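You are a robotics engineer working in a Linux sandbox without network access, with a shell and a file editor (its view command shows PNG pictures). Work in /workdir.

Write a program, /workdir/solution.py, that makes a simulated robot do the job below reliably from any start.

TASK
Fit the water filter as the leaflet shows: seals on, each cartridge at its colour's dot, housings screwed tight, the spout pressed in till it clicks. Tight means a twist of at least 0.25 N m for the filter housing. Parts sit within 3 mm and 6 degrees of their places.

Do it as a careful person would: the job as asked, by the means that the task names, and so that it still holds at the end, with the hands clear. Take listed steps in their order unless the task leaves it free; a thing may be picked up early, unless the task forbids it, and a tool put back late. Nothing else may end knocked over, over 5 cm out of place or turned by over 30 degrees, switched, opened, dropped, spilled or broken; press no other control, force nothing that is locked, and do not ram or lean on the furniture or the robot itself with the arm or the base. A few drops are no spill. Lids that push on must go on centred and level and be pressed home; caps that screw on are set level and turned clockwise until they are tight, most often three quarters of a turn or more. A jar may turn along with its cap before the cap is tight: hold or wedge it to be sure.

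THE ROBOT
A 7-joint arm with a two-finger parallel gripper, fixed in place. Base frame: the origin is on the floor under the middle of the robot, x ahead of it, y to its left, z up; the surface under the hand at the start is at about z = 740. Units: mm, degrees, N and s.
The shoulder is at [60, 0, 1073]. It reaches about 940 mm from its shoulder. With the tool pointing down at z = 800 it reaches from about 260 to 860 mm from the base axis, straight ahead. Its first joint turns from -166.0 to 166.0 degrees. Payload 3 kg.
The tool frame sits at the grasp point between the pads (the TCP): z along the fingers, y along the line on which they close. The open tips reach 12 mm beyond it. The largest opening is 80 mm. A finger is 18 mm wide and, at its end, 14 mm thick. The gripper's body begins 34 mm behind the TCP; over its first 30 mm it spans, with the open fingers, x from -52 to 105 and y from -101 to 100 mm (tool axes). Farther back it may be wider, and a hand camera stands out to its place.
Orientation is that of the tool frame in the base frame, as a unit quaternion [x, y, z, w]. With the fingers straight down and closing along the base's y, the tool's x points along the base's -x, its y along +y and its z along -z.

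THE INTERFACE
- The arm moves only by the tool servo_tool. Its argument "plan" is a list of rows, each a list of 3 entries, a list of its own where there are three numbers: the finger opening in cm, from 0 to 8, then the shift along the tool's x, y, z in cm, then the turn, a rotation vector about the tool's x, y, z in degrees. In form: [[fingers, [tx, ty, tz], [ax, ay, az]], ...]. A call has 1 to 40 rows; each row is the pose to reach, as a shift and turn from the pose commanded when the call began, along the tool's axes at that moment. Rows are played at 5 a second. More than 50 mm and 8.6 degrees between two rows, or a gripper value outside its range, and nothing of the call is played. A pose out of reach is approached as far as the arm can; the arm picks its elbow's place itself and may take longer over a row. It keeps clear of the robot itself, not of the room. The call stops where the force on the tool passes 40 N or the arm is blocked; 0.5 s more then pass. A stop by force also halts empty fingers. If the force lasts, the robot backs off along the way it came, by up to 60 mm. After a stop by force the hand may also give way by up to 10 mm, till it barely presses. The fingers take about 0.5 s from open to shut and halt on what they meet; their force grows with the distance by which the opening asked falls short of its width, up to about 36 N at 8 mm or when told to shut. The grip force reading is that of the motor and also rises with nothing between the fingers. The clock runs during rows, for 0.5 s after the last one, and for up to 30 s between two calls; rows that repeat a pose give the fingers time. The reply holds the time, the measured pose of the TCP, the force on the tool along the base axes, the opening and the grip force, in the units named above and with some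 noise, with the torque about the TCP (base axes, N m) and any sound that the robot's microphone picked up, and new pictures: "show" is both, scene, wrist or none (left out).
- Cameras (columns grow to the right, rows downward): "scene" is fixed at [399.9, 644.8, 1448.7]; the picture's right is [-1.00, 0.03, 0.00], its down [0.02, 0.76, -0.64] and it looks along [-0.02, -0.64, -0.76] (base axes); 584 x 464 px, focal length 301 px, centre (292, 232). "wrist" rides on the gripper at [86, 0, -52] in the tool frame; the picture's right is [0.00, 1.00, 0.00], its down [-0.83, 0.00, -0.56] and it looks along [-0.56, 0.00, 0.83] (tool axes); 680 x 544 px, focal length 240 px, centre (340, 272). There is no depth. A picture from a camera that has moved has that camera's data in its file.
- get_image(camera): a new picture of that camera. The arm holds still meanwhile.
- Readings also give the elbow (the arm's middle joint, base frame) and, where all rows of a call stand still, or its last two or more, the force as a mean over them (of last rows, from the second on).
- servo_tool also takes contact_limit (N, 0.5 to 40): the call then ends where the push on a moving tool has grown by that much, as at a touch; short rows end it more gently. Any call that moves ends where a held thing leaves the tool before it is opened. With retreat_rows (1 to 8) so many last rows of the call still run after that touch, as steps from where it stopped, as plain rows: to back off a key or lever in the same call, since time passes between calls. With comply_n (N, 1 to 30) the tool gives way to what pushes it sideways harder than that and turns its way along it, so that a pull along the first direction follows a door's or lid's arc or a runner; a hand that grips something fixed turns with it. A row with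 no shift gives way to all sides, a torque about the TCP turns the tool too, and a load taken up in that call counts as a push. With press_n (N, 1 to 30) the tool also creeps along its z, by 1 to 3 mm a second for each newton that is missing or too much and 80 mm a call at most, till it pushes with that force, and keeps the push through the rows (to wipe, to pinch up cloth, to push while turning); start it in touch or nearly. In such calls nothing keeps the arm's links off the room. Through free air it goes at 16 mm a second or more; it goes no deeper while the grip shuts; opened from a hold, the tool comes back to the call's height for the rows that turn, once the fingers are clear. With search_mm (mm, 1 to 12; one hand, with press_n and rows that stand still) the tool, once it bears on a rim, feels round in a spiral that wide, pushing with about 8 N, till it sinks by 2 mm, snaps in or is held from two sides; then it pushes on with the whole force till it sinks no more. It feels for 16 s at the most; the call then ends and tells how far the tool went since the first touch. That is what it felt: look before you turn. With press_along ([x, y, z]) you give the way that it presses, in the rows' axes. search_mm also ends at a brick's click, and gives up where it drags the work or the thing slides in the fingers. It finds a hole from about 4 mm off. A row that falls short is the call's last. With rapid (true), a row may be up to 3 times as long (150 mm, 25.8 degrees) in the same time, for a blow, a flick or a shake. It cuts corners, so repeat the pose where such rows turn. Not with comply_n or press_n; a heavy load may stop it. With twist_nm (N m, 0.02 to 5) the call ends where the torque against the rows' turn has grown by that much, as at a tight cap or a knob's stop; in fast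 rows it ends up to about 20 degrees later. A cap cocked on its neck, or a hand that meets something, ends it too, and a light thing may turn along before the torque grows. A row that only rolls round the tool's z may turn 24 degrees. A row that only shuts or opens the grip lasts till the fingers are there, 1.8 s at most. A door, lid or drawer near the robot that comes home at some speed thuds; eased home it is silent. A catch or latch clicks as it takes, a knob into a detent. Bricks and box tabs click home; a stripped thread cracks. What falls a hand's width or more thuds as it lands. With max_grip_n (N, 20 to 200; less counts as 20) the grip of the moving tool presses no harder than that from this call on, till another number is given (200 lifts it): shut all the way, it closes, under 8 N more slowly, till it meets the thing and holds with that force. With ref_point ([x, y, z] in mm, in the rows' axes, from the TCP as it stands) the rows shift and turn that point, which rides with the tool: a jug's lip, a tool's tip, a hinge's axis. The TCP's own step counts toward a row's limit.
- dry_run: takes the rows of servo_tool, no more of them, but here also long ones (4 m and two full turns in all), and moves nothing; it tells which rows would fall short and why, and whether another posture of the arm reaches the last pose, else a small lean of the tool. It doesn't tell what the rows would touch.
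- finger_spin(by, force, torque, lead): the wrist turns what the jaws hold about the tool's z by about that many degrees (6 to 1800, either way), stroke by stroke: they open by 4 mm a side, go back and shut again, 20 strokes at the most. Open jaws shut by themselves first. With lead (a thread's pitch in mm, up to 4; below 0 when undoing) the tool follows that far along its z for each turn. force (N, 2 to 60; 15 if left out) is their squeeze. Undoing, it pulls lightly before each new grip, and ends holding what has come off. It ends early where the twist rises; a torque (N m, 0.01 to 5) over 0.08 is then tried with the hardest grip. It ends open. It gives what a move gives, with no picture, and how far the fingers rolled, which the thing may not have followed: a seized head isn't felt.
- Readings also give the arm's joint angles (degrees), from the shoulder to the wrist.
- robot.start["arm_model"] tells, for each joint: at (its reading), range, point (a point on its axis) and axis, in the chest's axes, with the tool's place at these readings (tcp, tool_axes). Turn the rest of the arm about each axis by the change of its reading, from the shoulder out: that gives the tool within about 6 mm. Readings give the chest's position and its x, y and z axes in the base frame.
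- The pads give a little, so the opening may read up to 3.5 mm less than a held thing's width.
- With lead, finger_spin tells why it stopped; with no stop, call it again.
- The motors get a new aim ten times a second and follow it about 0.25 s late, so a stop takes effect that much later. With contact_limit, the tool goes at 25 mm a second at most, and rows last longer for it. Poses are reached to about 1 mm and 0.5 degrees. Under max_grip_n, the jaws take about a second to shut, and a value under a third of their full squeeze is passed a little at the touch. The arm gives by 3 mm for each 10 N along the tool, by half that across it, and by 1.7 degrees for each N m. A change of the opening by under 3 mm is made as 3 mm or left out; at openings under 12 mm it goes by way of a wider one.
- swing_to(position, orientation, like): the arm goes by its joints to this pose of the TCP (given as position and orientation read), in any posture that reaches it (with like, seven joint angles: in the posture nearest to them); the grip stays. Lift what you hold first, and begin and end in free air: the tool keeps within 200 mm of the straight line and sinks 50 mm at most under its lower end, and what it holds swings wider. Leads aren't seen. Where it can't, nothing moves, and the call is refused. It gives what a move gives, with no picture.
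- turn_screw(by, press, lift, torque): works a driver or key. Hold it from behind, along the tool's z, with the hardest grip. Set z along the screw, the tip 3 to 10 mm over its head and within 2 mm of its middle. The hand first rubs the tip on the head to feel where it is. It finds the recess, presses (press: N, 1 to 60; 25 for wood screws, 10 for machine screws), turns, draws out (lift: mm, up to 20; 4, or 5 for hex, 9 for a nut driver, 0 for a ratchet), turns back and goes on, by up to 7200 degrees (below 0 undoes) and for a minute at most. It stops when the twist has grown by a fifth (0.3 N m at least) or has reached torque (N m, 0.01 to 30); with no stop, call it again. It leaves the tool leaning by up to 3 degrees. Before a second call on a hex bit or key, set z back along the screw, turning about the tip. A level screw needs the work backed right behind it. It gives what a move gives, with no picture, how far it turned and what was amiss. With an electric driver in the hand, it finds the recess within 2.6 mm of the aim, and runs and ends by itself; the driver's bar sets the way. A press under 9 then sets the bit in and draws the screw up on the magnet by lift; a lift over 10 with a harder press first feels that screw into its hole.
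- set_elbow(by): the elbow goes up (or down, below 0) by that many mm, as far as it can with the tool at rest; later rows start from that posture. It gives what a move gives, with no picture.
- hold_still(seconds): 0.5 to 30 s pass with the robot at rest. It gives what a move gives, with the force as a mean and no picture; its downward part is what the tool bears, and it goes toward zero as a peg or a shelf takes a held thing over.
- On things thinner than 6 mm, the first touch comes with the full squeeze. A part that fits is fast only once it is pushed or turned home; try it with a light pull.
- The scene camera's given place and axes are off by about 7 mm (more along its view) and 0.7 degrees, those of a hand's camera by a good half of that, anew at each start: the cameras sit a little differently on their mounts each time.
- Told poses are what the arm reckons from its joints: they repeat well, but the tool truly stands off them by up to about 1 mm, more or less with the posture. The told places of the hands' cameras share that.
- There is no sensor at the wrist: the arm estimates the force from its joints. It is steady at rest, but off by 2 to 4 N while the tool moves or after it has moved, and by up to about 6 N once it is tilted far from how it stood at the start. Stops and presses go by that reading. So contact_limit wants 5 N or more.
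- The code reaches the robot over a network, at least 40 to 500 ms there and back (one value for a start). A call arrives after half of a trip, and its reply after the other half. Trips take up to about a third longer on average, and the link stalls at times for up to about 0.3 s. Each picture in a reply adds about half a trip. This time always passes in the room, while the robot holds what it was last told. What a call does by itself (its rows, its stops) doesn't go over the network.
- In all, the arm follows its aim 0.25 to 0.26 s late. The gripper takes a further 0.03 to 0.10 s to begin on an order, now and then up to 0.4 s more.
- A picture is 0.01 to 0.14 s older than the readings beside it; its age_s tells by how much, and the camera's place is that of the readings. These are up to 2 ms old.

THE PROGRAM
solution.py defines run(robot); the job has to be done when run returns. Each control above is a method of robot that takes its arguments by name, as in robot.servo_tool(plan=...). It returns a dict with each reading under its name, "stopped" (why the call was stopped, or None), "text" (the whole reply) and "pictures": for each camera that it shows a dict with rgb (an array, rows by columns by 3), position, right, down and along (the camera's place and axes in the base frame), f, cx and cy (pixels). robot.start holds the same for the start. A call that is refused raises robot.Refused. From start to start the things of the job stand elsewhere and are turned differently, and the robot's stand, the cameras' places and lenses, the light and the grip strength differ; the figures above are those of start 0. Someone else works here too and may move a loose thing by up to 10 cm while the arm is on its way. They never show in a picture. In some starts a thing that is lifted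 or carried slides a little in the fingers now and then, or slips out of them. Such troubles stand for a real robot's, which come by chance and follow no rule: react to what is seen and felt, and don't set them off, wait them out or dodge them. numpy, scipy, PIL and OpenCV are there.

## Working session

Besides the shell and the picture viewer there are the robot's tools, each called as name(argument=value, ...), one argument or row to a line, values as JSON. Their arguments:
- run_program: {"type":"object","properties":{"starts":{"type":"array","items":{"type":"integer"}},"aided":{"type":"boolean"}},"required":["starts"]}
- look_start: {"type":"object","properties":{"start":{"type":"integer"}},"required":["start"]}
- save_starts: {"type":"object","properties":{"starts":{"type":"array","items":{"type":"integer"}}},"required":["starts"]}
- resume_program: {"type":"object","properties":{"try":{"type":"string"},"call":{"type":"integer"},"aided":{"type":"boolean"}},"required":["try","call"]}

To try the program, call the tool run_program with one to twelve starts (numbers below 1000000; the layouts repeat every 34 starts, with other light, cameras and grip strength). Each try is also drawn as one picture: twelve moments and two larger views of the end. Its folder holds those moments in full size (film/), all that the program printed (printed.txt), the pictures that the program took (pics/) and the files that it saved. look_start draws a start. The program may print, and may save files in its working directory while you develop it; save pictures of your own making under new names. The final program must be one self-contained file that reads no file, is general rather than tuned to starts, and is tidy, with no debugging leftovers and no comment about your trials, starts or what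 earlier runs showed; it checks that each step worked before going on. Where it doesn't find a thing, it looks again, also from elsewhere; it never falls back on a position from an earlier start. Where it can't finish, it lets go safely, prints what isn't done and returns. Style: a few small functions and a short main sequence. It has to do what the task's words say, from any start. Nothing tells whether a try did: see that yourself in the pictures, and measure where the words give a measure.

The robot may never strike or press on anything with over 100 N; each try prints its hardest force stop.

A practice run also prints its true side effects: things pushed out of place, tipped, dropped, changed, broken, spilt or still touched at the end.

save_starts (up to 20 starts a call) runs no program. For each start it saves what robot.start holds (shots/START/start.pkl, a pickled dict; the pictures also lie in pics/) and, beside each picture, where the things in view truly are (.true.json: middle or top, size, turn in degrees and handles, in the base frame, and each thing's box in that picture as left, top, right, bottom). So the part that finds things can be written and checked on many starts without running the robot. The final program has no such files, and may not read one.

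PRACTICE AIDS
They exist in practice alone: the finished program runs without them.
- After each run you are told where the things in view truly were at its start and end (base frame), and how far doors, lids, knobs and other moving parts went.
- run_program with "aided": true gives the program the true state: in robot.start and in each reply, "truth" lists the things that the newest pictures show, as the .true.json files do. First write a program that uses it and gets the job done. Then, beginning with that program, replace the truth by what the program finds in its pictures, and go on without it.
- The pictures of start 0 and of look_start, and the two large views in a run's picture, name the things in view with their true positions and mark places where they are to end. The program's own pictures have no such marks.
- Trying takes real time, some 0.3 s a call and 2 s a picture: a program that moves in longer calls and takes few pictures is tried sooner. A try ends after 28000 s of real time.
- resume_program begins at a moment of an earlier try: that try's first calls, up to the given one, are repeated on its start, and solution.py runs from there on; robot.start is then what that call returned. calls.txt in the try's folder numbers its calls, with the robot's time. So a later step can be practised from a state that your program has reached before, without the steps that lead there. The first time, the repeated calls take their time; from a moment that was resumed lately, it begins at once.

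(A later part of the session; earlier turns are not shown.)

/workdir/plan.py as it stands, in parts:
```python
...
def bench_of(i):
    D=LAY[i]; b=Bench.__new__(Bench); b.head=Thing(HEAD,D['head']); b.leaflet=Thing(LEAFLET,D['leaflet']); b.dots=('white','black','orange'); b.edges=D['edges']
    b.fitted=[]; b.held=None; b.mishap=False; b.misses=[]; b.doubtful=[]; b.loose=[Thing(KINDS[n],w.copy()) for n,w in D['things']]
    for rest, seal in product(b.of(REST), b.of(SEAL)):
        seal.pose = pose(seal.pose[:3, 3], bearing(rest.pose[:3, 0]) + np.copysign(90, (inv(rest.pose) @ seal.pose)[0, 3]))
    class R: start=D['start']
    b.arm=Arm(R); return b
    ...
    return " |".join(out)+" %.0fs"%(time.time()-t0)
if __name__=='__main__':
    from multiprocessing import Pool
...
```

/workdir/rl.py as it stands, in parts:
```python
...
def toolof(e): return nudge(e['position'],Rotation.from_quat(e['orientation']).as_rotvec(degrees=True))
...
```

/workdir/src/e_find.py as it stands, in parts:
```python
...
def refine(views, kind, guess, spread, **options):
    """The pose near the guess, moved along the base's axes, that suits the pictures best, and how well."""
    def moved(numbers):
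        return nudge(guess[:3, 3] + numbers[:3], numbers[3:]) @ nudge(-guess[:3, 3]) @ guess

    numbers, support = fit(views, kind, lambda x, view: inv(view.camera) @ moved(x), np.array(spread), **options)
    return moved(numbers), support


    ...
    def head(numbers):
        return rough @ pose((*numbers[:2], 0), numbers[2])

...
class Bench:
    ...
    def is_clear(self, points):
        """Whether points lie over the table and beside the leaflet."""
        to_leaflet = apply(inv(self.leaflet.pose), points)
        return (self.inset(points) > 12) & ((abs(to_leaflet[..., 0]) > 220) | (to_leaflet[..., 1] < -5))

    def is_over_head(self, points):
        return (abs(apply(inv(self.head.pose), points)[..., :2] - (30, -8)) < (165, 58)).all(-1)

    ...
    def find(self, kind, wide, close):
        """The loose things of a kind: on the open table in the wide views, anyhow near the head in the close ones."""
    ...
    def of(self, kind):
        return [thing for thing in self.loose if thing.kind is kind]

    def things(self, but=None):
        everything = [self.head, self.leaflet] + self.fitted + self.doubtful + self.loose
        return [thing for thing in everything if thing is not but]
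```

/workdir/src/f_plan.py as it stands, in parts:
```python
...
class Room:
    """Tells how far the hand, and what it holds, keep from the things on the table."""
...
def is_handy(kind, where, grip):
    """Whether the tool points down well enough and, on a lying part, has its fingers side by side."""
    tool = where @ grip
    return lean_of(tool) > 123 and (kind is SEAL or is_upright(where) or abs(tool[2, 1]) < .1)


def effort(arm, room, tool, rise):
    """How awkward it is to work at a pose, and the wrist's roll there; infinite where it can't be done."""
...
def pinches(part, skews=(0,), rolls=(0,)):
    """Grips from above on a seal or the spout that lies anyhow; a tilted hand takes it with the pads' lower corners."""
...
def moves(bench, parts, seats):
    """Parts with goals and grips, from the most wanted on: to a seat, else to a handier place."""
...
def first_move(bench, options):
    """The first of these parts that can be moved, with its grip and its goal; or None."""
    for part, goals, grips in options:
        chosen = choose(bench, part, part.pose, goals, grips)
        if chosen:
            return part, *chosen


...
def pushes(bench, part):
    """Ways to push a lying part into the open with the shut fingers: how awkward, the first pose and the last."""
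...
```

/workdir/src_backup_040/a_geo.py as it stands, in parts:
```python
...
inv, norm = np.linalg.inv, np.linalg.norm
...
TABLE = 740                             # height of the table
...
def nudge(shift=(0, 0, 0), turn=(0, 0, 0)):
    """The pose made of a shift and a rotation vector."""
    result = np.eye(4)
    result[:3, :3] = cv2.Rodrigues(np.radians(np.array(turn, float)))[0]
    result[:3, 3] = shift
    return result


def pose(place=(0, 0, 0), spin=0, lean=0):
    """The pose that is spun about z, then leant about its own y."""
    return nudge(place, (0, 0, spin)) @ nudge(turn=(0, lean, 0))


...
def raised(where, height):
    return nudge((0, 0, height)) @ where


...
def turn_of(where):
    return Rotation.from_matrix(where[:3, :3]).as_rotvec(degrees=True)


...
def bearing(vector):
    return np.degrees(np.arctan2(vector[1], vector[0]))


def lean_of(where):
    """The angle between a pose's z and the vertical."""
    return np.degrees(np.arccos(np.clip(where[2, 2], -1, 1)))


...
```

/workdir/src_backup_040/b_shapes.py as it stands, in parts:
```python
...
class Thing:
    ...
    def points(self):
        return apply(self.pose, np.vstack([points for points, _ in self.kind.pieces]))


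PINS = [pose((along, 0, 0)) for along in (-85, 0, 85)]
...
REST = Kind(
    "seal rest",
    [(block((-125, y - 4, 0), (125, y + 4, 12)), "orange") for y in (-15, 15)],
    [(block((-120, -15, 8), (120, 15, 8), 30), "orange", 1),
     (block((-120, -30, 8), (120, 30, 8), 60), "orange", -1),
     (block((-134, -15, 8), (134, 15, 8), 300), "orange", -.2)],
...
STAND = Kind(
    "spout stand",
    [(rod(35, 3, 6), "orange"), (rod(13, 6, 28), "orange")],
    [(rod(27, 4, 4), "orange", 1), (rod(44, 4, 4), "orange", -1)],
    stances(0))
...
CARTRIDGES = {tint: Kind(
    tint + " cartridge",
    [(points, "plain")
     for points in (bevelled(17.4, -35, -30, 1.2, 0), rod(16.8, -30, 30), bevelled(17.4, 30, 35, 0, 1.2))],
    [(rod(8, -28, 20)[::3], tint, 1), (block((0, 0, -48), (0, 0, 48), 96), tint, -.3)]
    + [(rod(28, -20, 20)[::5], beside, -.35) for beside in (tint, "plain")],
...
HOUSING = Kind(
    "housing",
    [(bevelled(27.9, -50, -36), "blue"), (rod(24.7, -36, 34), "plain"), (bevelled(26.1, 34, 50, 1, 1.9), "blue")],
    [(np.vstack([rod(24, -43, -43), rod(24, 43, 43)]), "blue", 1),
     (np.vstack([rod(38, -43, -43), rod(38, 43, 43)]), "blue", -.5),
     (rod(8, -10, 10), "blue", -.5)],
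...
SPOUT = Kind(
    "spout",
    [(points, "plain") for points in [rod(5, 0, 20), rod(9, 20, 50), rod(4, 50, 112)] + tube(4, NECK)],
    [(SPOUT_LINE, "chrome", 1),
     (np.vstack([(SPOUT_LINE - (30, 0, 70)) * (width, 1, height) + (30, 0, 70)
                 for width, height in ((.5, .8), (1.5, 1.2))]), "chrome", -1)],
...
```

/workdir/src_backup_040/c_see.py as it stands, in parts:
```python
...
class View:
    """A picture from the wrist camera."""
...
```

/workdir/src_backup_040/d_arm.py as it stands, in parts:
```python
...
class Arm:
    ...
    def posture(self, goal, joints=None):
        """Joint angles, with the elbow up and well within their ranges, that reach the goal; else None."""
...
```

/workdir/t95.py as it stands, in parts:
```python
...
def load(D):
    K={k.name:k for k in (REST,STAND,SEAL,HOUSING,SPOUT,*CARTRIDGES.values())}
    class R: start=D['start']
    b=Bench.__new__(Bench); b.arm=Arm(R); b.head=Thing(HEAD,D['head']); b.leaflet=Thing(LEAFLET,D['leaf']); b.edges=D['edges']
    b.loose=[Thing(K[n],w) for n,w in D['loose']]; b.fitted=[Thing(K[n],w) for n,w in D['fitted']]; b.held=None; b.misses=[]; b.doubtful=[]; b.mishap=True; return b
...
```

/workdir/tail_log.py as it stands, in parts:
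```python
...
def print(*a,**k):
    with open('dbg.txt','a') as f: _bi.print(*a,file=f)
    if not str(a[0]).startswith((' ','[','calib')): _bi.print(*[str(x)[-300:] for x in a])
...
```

```bash
cd /workdir; cp solution.py final_043.py; python - <<'E'
import cv2
cv2.imwrite('m.png',cv2.imread('runs/043_start404/film.png')[600:])
E
ls runs/043_start404; grep -n 'swing_to' runs/043_start404/calls.txt | sed -n '35,75p' | tr '\n' ' ' | cut -c1-900; ls runs/043_start404/pics | tail -4; cat runs/043_start404/pics/$(ls runs/043_start404/pics | grep json | tail -1) | cut -c1-600
```

```text
calls.txt
film
film.png
pics
printed.txt
solution.py
349:349 818.7 s swing_to 351:351 821.2 s swing_to 353:353 827.2 s swing_to 356:356 831.0 s swing_to 359:359 834.8 s swing_to 362:362 838.8 s swing_to 365:365 842.5 s swing_to 368:368 846.4 s swing_to 371:371 853.3 s swing_to 374:374 856.8 s swing_to 378:378 893.0 s swing_to 380:380 896.9 s swing_to 382:382 901.3 s swing_to 384:384 908.1 s swing_to 386:386 911.6 s swing_to 388:388 914.0 s swing_to 390:390 920.8 s swing_to 393:393 924.1 s swing_to 396:396 927.1 s swing_to 399:399 931.1 s swing_to 402:402 934.0 s swing_to 405:405 937.1 s swing_to 408:408 944.9 s swing_to 411:411 949.1 s swing_to 415:415 984.9 s swing_to 417:417 989.0 s swing_to 419:419 992.5 s swing_to 421:421 998.5 s swing_to 423:423 1001.3 s swing_to 425:425 1004.4 s swing_to 427:427 1011.2 s swing_to 430:430 1015.1 s swing_to 433:433 1019.5 s swing_to 436:436 1024.2 s swing_to 439:439 1027.3 s swing_to 442:442 1030.4 s s
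804_wrist.json
804_wrist.png
807_wrist.json
807_wrist.png
{"position": [314.6, 687.9, 1038.6], "right": [0.9383, -0.3457, -0.0005], "down": [-0.3316, -0.9006, 0.2811], "along": [-0.0976, -0.2636, -0.9597], "f": 239.8, "cx": 340.0, "cy": 272.0, "age_s": 0.037}
```

View /workdir/m.png

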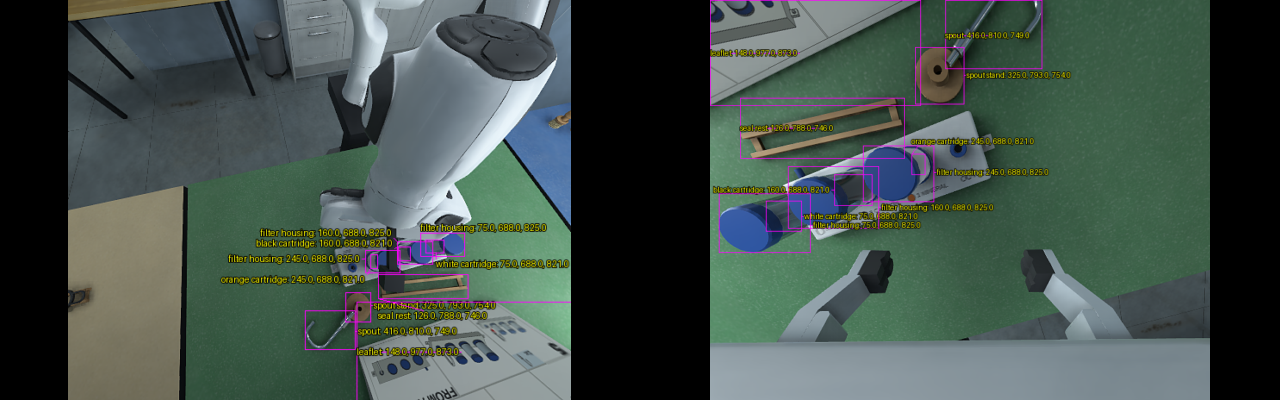

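```bash
cd /workdir; export OMP_NUM_THREADS=1 OPENBLAS_NUM_THREADS=1; cat > t106.py <<'E'
from plan import *
import builtins
W,B,O=[CARTRIDGES[k] for k in ('white','black','orange')]
def bench404():
    b=bench_of(30); pins=[b.head.pose@p for p in PINS]
    b.fitted=[Thing(HOUSING,raised(p,85)) for p in pins]; b.loose=[t for t in b.loose if t.kind in (REST,STAND)]; return b
if __name__=='__main__':
    b=bench404(); V=[]
    L=pickle.load(open('runs/041_start336/log.pkl','rb')); e=[e for e in L['log'] if 'wrist' in e['pictures']][3]; p=e['pictures']['wrist']
    cam=lambda p: nudge(p["position"], turn_of(np.array([p[k] for k in ("right", "down", "along")]).T)); M=inv(cam(p))@toolof(e)
    for f in sorted(glob.glob('runs/043_start404/pics/*_wrist.png'))[-14:-2]:
        p=json.load(open(f[:-3]+'json')); p['rgb']=cv2.imread(f)[:,:,::-1].copy(); V.append(View(p,cam(p)@M,80,np.eye(4)))
    print([v.tool[2,3].round() for v in V])
    t=b.find(SPOUT,V[:6],V[6:])[0]; print(t.pose, lean_of(t.pose)); pickle.dump(t.pose,open('s404.pkl','wb')); b.loose.append(t)
    for h in SPOUT.holds: s=t.pose@h; print(s[:3,3].round(), 'r',norm((s[:3,3]-b.arm.shoulder)[:2]).round(), 'dir',round(bearing(s[:3,0])-b.arm.bearing(s))%180)
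    room=Room(b.things(but=t),24)
    for sl in (),((-22,0,22),(-12,0,12)):
        G=pinches(t,*sl); R=[(room(t.pose@g),b.arm.posture(t.pose@g) is not None,effort(b.arm,room,t.pose@g,35)[0],is_handy(SPOUT,t.pose,g)) for g in G]
        print(len(G),sum(r[0]>3 for r in R),sum(r[1] for r in R),sum(r[0]>3 and r[1] for r in R),sum(r[2]<1e9 for r in R),sum(r[2]<1e9 and r[3] for r in R))
    print(len(list(pushes(b,t))))
E
timeout 570 python t106.py
```

```text
[np.float64(1029.0), np.float64(1030.0), np.float64(1029.0), np.float64(1030.0), np.float64(1030.0), np.float64(1030.0), np.float64(963.0), np.float64(963.0), np.float64(963.0), np.float64(964.0), np.float64(964.0), np.float64(963.0)]
[[  0.52  -0.04   0.85 331.51]
 [ -0.85  -0.03   0.52 796.09]
 [ -0.    -1.    -0.05 751.6 ]
 [  0.     0.     0.     1.  ]] 93.0
[384. 829. 748.] r 890.0 dir 143
[394. 835. 748.] r 899.0 dir 143
[405. 841. 747.] r 909.0 dir 144
[415. 847. 746.] r 919.0 dir 144
[425. 854. 746.] r 928.0 dir 145
[443. 855. 745.] r 937.0 dir 108
[454. 852. 745.] r 939.0 dir 85
[461. 846. 744.] r 936.0 dir 60
[467. 837. 744.] r 931.0 dir 58
[470. 827. 745.] r 923.0 dir 34
[468. 814. 745.] r 910.0 dir 3
[455. 801. 746.] r 893.0 dir 148
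240 58 0 0 0 0
2160 209 0 0 0 0
0
```

```bash
cd /workdir; export OMP_NUM_THREADS=1 OPENBLAS_NUM_THREADS=1; cat > mcs.py <<'E'
"""dev: spouts toppled off the stand: is there a way?"""
from plan import *
def case(seed):
    r=np.random.default_rng(seed); b=bench_of(seed%34); pins=[b.head.pose@p for p in PINS]; sp=b.of(SPOUT)[0]
    b.fitted=[Thing(HOUSING,raised(p,85)) for p in pins]; b.loose=[t for t in b.loose if t.kind in (REST,STAND)]
    tree=cKDTree(np.vstack([t.points() for t in b.things() if t.kind is not STAND]))
    for _ in range(300):
        d=bearing(sp.pose[:3,0])+r.normal()*45; foot=sp.pose[:3,3]+pose(spin=d+r.normal()*35)[:3,0]*r.uniform(15,50); foot[2]=TABLE+11.6
        t=Thing(SPOUT,pose(foot,d,93)@pose(spin=r.choice([90,-90])))
        if tree.query(t.points())[0].min()>4 and not b.is_over_head(t.points()).any() and b.is_clear(t.points()).all(): break
    b.loose.append(t); return b,t
def run1(seed):
    b,t=case(seed); t0=time.time(); rel=inv(b.head.pose)@t.pose; out=[]; R=[norm(((t.pose@h)[:3,3]-b.arm.shoulder)[:2]) for h in SPOUT.holds]
    with contextlib.redirect_stdout(io.StringIO()):
        for _ in range(3):
            if first_move(b,moves(b,[t],[])): out.append('grip'); break
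            ways=list(pushes(b,t))
            if not ways: out.append('NONE'); break
            c,a,z=min(ways,key=lambda w:w[0]); d=(z-a)[:3,3]; t.pose=nudge(d*(1-6/norm(d)))@t.pose; out.append('push')
        else: out.append('LOOP')
    return '%d L%d (%d,%d) %d r %d-%d: %s %.0fs'%(seed,seed%34,*rel[:2,3],bearing(rel[:3,2]),min(R),max(R),' '.join(out),time.time()-t0)
if __name__=='__main__':
    from multiprocessing import Pool
    ids=range(int(sys.argv[1]),int(sys.argv[2])) if len(sys.argv)==3 else [int(a) for a in sys.argv[1:]]
    with Pool(2) as p:
        for o in p.imap(run1,ids): print(o,flush=True)
E
timeout 575 python mcs.py 0 136 > mcs0.txt; wc -l mcs0.txt; grep -c push mcs0.txt; grep 'NONE\|LOOP' mcs0.txt
```

```text
136 mcs0.txt
1
38 L4 (201,152) 8 r 863-947: NONE 46s
98 L30 (179,125) 17 r 898-982: NONE 49s
106 L4 (201,138) 27 r 865-917: NONE 37s
132 L30 (203,118) 10 r 874-927: NONE 50s
```

run_program(
  starts=[412,413,414,415,416,417,418,419,420,421,422],
)

```text
start 412: the program ran to its end; ended at 1140 s after 489 calls; force stops 2, the hardest at 40 N; side effects: none; picture: runs/044_start412/film.png
truly, at the start (base frame, mm): black seal middle [513.0, -541.0, 754.0], turned -128.0 degrees; white cartridge middle [622.0, -276.0, 775.0], turned 60.0 degrees; black seal middle [464.0, -604.0, 754.0], turned -128.0 degrees; black cartridge middle [583.0, -447.0, 775.0], turned 50.0 degrees; black seal middle [415.0, -668.0, 754.0], turned -128.0 degrees; orange cartridge middle [389.0, -280.0, 775.0], turned 104.0 degrees; filter housing middle [116.0, -595.0, 767.0], turned -50.0 degrees; filter housing middle [118.0, -768.0, 767.0], turned -34.0 degrees; filter housing middle [205.0, -745.0, 790.0], turned -135.0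 degrees; spout middle [307.0, -766.0, 818.0], turned -57.0 degrees; seal rest middle [464.0, -604.0, 746.0], turned -128.0 degrees
truly, at the end (base frame, mm): white cartridge middle [434.0, -469.0, 821.0], turned 80.0 degrees; black cartridge middle [373.0, -529.0, 821.0], turned 27.0 degrees; orange cartridge middle [314.0, -589.0, 821.0], turned 73.0 degrees; filter housing middle [433.0, -469.0, 825.0], turned -119.0 degrees; filter housing middle [313.0, -589.0, 825.0], turned -129.0 degrees; filter housing middle [373.0, -529.0, 825.0], turned -124.0 degrees; spout middle [244.0, -618.0, 841.0], turned -136.0 degrees; spout stand middle [331.0, -749.0, 754.0], turned -146.0 degrees; seal rest middle [465.0, -604.0, 746.0], turned -128.0 degrees; leaflet middle [551.0, -758.0, 873.0], turned -137.0 degrees
A try failed: stopped in row 1: the held thing left the tool; the commanded pose is now the measured one
A try failed: the grip on the housing reads 0.0 mm

start 413: the program ran to its end; ended at 1099 s after 476 calls; force stops 0; side effects: none; picture: runs/044_start413/film.png
truly, at the start (base frame, mm): black seal middle [822.0, 184.0, 754.0], turned -90.0 degrees; white cartridge middle [705.0, 335.0, 775.0], turned -96.0 degrees; black seal middle [822.0, 104.0, 754.0], turned -90.0 degrees; black cartridge middle [577.0, 238.0, 775.0], turned -109.0 degrees; black seal middle [822.0, 24.0, 754.0], turned -90.0 degrees; orange cartridge middle [518.0, 158.0, 775.0], turned 160.0 degrees; filter housing middle [553.0, -242.0, 767.0], turned 40.0 degrees; filter housing middle [769.0, -383.0, 767.0], turned -15.0 degrees; filter housing middle [768.0, -263.0, 767.0], turned 48.0 degrees; spout middle [802.0, -145.0, 818.0],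 turned 7.0 degrees; seal rest middle [822.0, 104.0, 746.0], turned -90.0 degrees
truly, at the end (base frame, mm): white cartridge middle [688.0, 125.0, 821.0], turned -110.0 degrees; black cartridge middle [688.0, 39.0, 821.0], turned -127.0 degrees; orange cartridge middle [688.0, -45.0, 821.0], turned -15.0 degrees; filter housing middle [688.0, 125.0, 825.0], turned -63.0 degrees; filter housing middle [688.0, 40.0, 825.0], turned -82.0 degrees; filter housing middle [688.0, -45.0, 825.0], turned -65.0 degrees; spout middle [660.0, -115.0, 841.0], turned -90.0 degrees; spout stand middle [799.0, -116.0, 754.0], turned -84.0 degrees; seal rest middle [822.0, 103.0, 746.0], turned -90.0 degrees; leaflet middle [976.0, -31.0, 873.0], turned -92.0 degrees
A try failed: stopped in row 1: the held thing left the tool; the commanded pose is now the measured one

start 414: the program ran to its end; ended at 806 s after 345 calls; force stops 1, the hardest at 40 N; side effects: none; picture: runs/044_start414/film.png
truly, at the start (base frame, mm): black seal middle [757.0, 302.0, 754.0], turned -102.0 degrees; white cartridge middle [584.0, 498.0, 775.0], turned -155.0 degrees; black seal middle [740.0, 223.0, 754.0], turned -102.0 degrees; black cartridge middle [650.0, 447.0, 775.0], turned 179.0 degrees; black seal middle [724.0, 145.0, 754.0], turned -102.0 degrees; orange cartridge middle [575.0, 337.0, 775.0], turned 25.0 degrees; filter housing middle [557.0, -144.0, 767.0], turned -14.0 degrees; filter housing middle [676.0, -221.0, 767.0], turned 76.0 degrees; filter housing middle [688.0, -94.0, 790.0], turned -92.0 degrees; spout middle [752.0, -34.0, 818.0], turned 11.0 degrees; spout stand middle [747.0, -5.0, 754.0], turned -79.0 degrees; seal rest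 middle [740.0, 223.0, 746.0], turned -102.0 degrees
truly, at the end (base frame, mm): white cartridge middle [638.0, 275.0, 821.0], turned 177.0 degrees; black cartridge middle [638.0, 190.0, 821.0], turned 158.0 degrees; orange cartridge middle [638.0, 105.0, 821.0], turned 8.0 degrees; filter housing middle [638.0, 105.0, 825.0], turned -69.0 degrees; filter housing middle [638.0, 275.0, 825.0], turned -59.0 degrees; filter housing middle [638.0, 190.0, 825.0], turned -67.0 degrees; spout middle [610.0, 35.0, 841.0], turned -90.0 degrees; spout stand middle [746.0, -5.0, 754.0], turned -79.0 degrees; seal rest middle [740.0, 224.0, 746.0], turned -102.0 degrees; leaflet middle [917.0, 176.0, 873.0], turned -92.0 degrees

start 415: the program ran to its end; ended at 1032 s after 394 calls; force stops 0; side effects: none; picture: runs/044_start415/film.png
truly, at the start (base frame, mm): black seal middle [767.0, 298.0, 754.0], turned -92.0 degrees; white cartridge middle [534.0, 446.0, 775.0], turned 46.0 degrees; black seal middle [764.0, 218.0, 754.0], turned -92.0 degrees; black cartridge middle [723.0, 416.0, 775.0], turned 145.0 degrees; black seal middle [761.0, 138.0, 754.0], turned -92.0 degrees; orange cartridge middle [526.0, 284.0, 775.0], turned -122.0 degrees; filter housing middle [485.0, -67.0, 767.0], turned 179.0 degrees; filter housing middle [614.0, -190.0, 767.0], turned 172.0 degrees; filter housing middle [827.0, -165.0, 767.0], turned -17.0 degrees; spout middle [714.0, -3.0, 818.0], turned -22.0 degrees
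truly, at the end (base frame, mm): white cartridge middle [638.0, 275.0, 821.0], turned 30.0 degrees; black cartridge middle [638.0, 190.0, 821.0], turned 128.0 degrees; orange cartridge middle [638.0, 105.0, 821.0], turned -123.0 degrees; filter housing middle [638.0, 105.0, 825.0], turned -68.0 degrees; filter housing middle [638.0, 190.0, 825.0], turned -72.0 degrees; filter housing middle [638.0, 275.0, 825.0], turned -39.0 degrees; spout middle [610.0, 36.0, 841.0], turned -91.0 degrees; spout stand middle [725.0, 25.0, 754.0], turned -112.0 degrees; seal rest middle [764.0, 218.0, 746.0], turned -92.0 degrees; leaflet middle [919.0, 126.0, 873.0], turned -93.0 degrees

start 416: the program ran to its end; ended at 886 s after 378 calls; force stops 0; side effects: none; picture: runs/044_start416/film.png
truly, at the start (base frame, mm): black seal middle [748.0, 299.0, 754.0], turned -97.0 degrees; white cartridge middle [542.0, 508.0, 775.0], turned 145.0 degrees; black seal middle [739.0, 220.0, 754.0], turned -97.0 degrees; black cartridge middle [620.0, 422.0, 775.0], turned -149.0 degrees; black seal middle [730.0, 140.0, 754.0], turned -97.0 degrees; orange cartridge middle [456.0, 388.0, 775.0], turned 96.0 degrees; filter housing middle [568.0, -56.0, 767.0], turned -149.0 degrees; filter housing middle [574.0, -205.0, 767.0], turned -78.0 degrees; filter housing middle [764.0, -182.0, 767.0], turned 93.0 degrees; spout middle [751.0, -15.0, 818.0], turned 12.0 degrees; spout stand middle [745.0, 14.0, 754.0], turned -78.0 degrees; seal rest middle [739.0, 220.0, 746.0], turned -97.0 degrees
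truly, at the end (base frame, mm): white cartridge middle [638.0, 275.0, 821.0], turned 115.0 degrees; black cartridge middle [638.0, 190.0, 821.0], turned -163.0 degrees; orange cartridge middle [638.0, 105.0, 821.0], turned 68.0 degrees; filter housing middle [638.0, 275.0, 825.0], turned -15.0 degrees; filter housing middle [638.0, 105.0, 825.0], turned -65.0 degrees; filter housing middle [638.0, 190.0, 825.0], turned -36.0 degrees; spout middle [610.0, 35.0, 841.0], turned -90.0 degrees; spout stand middle [745.0, 14.0, 754.0], turned -78.0 degrees; seal rest middle [741.0, 220.0, 746.0], turned -97.0 degrees; leaflet middle [928.0, 160.0, 873.0], turned -91.0 degrees

start 417: the program ran to its end; ended at 906 s after 368 calls; force stops 0; side effects: none; picture: runs/044_start417/film.png
truly, at the start (base frame, mm): black seal middle [738.0, 476.0, 754.0], turned -96.0 degrees; white cartridge middle [436.0, 483.0, 775.0], turned -35.0 degrees; black seal middle [730.0, 396.0, 754.0], turned -96.0 degrees; black cartridge middle [659.0, 505.0, 775.0], turned 21.0 degrees; black seal middle [721.0, 316.0, 754.0], turned -96.0 degrees; orange cartridge middle [519.0, 362.0, 775.0], turned -170.0 degrees; filter housing middle [555.0, 68.0, 767.0], turned -171.0 degrees; filter housing middle [524.0, -74.0, 767.0], turned 154.0 degrees; filter housing middle [723.0, -26.0, 790.0], turned -70.0 degrees; spout middle [757.0, 97.0, 818.0], turned 11.0 degrees
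truly, at the end (base frame, mm): white cartridge middle [638.0, 375.0, 821.0], turned -56.0 degrees; black cartridge middle [638.0, 290.0, 821.0], turned 10.0 degrees; orange cartridge middle [638.0, 205.0, 821.0], turned 165.0 degrees; filter housing middle [638.0, 375.0, 825.0], turned -40.0 degrees; filter housing middle [638.0, 205.0, 825.0], turned -53.0 degrees; filter housing middle [638.0, 290.0, 825.0], turned -51.0 degrees; spout middle [610.0, 135.0, 841.0], turned -90.0 degrees; spout stand middle [751.0, 126.0, 754.0], turned -79.0 degrees; seal rest middle [730.0, 399.0, 746.0], turned -96.0 degrees; leaflet middle [925.0, 255.0, 873.0], turned -87.0 degrees

start 418: the program ran to its end; ended at 1153 s after 488 calls; force stops 0; side effects: none; picture: runs/044_start418/film.png
truly, at the start (base frame, mm): black seal middle [730.0, 307.0, 754.0], turned -80.0 degrees; white cartridge middle [637.0, 493.0, 775.0], turned -125.0 degrees; black seal middle [745.0, 228.0, 754.0], turned -80.0 degrees; black cartridge middle [702.0, 401.0, 775.0], turned 42.0 degrees; black seal middle [759.0, 150.0, 754.0], turned -80.0 degrees; orange cartridge middle [512.0, 414.0, 775.0], turned -48.0 degrees; filter housing middle [515.0, -66.0, 767.0], turned -24.0 degrees; filter housing middle [563.0, -202.0, 767.0], turned -156.0 degrees; filter housing middle [743.0, -127.0, 767.0], turned -39.0 degrees; spout middle [732.0, 10.0, 818.0], turned 6.0 degrees
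truly, at the end (base frame, mm): white cartridge middle [639.0, 275.0, 821.0], turned -142.0 degrees; black cartridge middle [638.0, 190.0, 821.0], turned 34.0 degrees; orange cartridge middle [638.0, 105.0, 821.0], turned -79.0 degrees; filter housing middle [638.0, 105.0, 825.0], turned -55.0 degrees; filter housing middle [638.0, 190.0, 825.0], turned -41.0 degrees; filter housing middle [638.0, 275.0, 825.0], turned 9.0 degrees; spout middle [610.0, 35.0, 841.0], turned -91.0 degrees; spout stand middle [729.0, 40.0, 754.0], turned -85.0 degrees; seal rest middle [744.0, 229.0, 746.0], turned -80.0 degrees; leaflet middle [922.0, 185.0, 873.0], turned -91.0 degrees
A try failed: stopped in row 11: the held thing left the tool; the commanded pose is now the measured one
A try failed: the housing is not where it was

start 419: the program ran to its end; ended at 929 s after 355 calls; force stops 0; side effects: none; picture: runs/044_start419/film.png
truly, at the start (base frame, mm): black seal middle [846.0, -197.0, 754.0], turned -128.0 degrees; white cartridge middle [833.0, 28.0, 775.0], turned 25.0 degrees; black seal middle [797.0, -260.0, 754.0], turned -128.0 degrees; black cartridge middle [848.0, -98.0, 775.0], turned -129.0 degrees; black seal middle [747.0, -323.0, 754.0], turned -128.0 degrees; orange cartridge middle [671.0, 19.0, 775.0], turned 52.0 degrees; filter housing middle [509.0, -252.0, 767.0], turned -121.0 degrees; filter housing middle [394.0, -408.0, 767.0], turned -84.0 degrees; filter housing middle [562.0, -477.0, 790.0], turned -118.0 degrees; spout middle [642.0, -419.0, 818.0], turned -47.0 degrees
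truly, at the end (base frame, mm): white cartridge middle [752.0, -151.0, 821.0], turned 12.0 degrees; black cartridge middle [691.0, -211.0, 821.0], turned -150.0 degrees; orange cartridge middle [631.0, -271.0, 821.0], turned 14.0 degrees; filter housing middle [752.0, -151.0, 825.0], turned 1.0 degrees; filter housing middle [631.0, -271.0, 825.0], turned -92.0 degrees; filter housing middle [692.0, -211.0, 825.0], turned -108.0 degrees; spout middle [562.0, -300.0, 841.0], turned -135.0 degrees; spout stand middle [664.0, -398.0, 754.0], turned -137.0 degrees; seal rest middle [797.0, -260.0, 746.0], turned -128.0 degrees; leaflet middle [819.0, -480.0, 873.0], turned -138.0 degrees

start 420: the program ran to its end; ended at 1150 s after 484 calls; force stops 0; side effects: none; picture: runs/044_start420/film.png
truly, at the start (base frame, mm): black seal middle [760.0, 366.0, 754.0], turned -90.0 degrees; white cartridge middle [541.0, 451.0, 775.0], turned -14.0 degrees; black seal middle [760.0, 286.0, 754.0], turned -90.0 degrees; black cartridge middle [660.0, 387.0, 775.0], turned -112.0 degrees; black seal middle [761.0, 206.0, 754.0], turned -90.0 degrees; orange cartridge middle [468.0, 280.0, 775.0], turned -77.0 degrees; filter housing middle [461.0, 110.0, 767.0], turned -15.0 degrees; filter housing middle [584.0, -211.0, 767.0], turned 171.0 degrees; filter housing middle [707.0, -93.0, 767.0], turned 90.0 degrees; spout middle [723.0, 9.0, 818.0], turned -13.0 degrees
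truly, at the end (base frame, mm): white cartridge middle [638.0, 276.0, 821.0], turned -34.0 degrees; black cartridge middle [638.0, 191.0, 821.0], turned 106.0 degrees; orange cartridge middle [638.0, 106.0, 821.0], turned -93.0 degrees; filter housing middle [638.0, 275.0, 825.0], turned -49.0 degrees; filter housing middle [638.0, 190.0, 825.0], turned -56.0 degrees; filter housing middle [638.0, 105.0, 825.0], turned -70.0 degrees; spout middle [610.0, 35.0, 841.0], turned -90.0 degrees; spout stand middle [729.0, 38.0, 754.0], turned -103.0 degrees; leaflet middle [918.0, 37.0, 873.0], turned -87.0 degrees; seal rest middle [761.0, 283.0, 746.0], turned -90.0 degrees
A try failed: stopped in row 1: the held thing left the tool; the commanded pose is now the measured one

start 421: the program ran to its end; ended at 871 s after 358 calls; force stops 0; side effects: none; picture: runs/044_start421/film.png
truly, at the start (base frame, mm): black seal middle [769.0, 453.0, 754.0], turned -109.0 degrees; white cartridge middle [649.0, 675.0, 775.0], turned 20.0 degrees; black seal middle [742.0, 378.0, 754.0], turned -109.0 degrees; black cartridge middle [705.0, 594.0, 775.0], turned 120.0 degrees; black seal middle [715.0, 303.0, 754.0], turned -109.0 degrees; orange cartridge middle [530.0, 583.0, 775.0], turned -159.0 degrees; filter housing middle [453.0, 81.0, 767.0], turned 73.0 degrees; filter housing middle [618.0, -139.0, 767.0], turned -135.0 degrees; filter housing middle [717.0, -5.0, 767.0], turned -128.0 degrees; spout middle [749.0, 112.0, 818.0], turned 2.0 degrees
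truly, at the end (base frame, mm): white cartridge middle [638.0, 375.0, 821.0], turned -73.0 degrees; black cartridge middle [638.0, 290.0, 821.0], turned 173.0 degrees; orange cartridge middle [638.0, 205.0, 821.0], turned 173.0 degrees; filter housing middle [638.0, 375.0, 825.0], turned -28.0 degrees; filter housing middle [638.0, 205.0, 825.0], turned -45.0 degrees; filter housing middle [638.0, 290.0, 825.0], turned -47.0 degrees; spout middle [610.0, 135.0, 841.0], turned -90.0 degrees; spout stand middle [748.0, 142.0, 754.0], turned -88.0 degrees; seal rest middle [743.0, 380.0, 746.0], turned -110.0 degrees

start 422: the program ran to its end; ended at 991 s after 434 calls; force stops 0; side effects: none; picture: runs/044_start422/film.png
truly, at the start (base frame, mm): black seal middle [816.0, 239.0, 754.0], turned -102.0 degrees; white cartridge middle [591.0, 458.0, 775.0], turned 31.0 degrees; black seal middle [799.0, 161.0, 754.0], turned -102.0 degrees; black cartridge middle [807.0, 360.0, 775.0], turned 54.0 degrees; black seal middle [782.0, 83.0, 754.0], turned -102.0 degrees; orange cartridge middle [633.0, 288.0, 775.0], turned 162.0 degrees; filter housing middle [570.0, 14.0, 767.0], turned -81.0 degrees; filter housing middle [597.0, -190.0, 767.0], turned 89.0 degrees; filter housing middle [745.0, -184.0, 767.0], turned 17.0 degrees; spout middle [772.0, -58.0, 818.0], turned 1.0 degrees
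truly, at the end (base frame, mm): white cartridge middle [688.0, 226.0, 821.0], turned 15.0 degrees; black cartridge middle [688.0, 140.0, 821.0], turned 59.0 degrees; orange cartridge middle [688.0, 55.0, 821.0], turned 150.0 degrees; filter housing middle [688.0, 225.0, 825.0], turned -36.0 degrees; filter housing middle [688.0, 140.0, 825.0], turned 78.0 degrees; filter housing middle [688.0, 55.0, 825.0], turned -74.0 degrees; spout middle [660.0, -14.0, 841.0], turned -91.0 degrees; spout stand middle [771.0, -28.0, 754.0], turned -89.0 degrees; seal rest middle [799.0, 161.0, 746.0], turned -102.0 degrees; leaflet middle [975.0, 102.0, 873.0], turned -92.0 degrees
A try failed: the housing is not where it was
```

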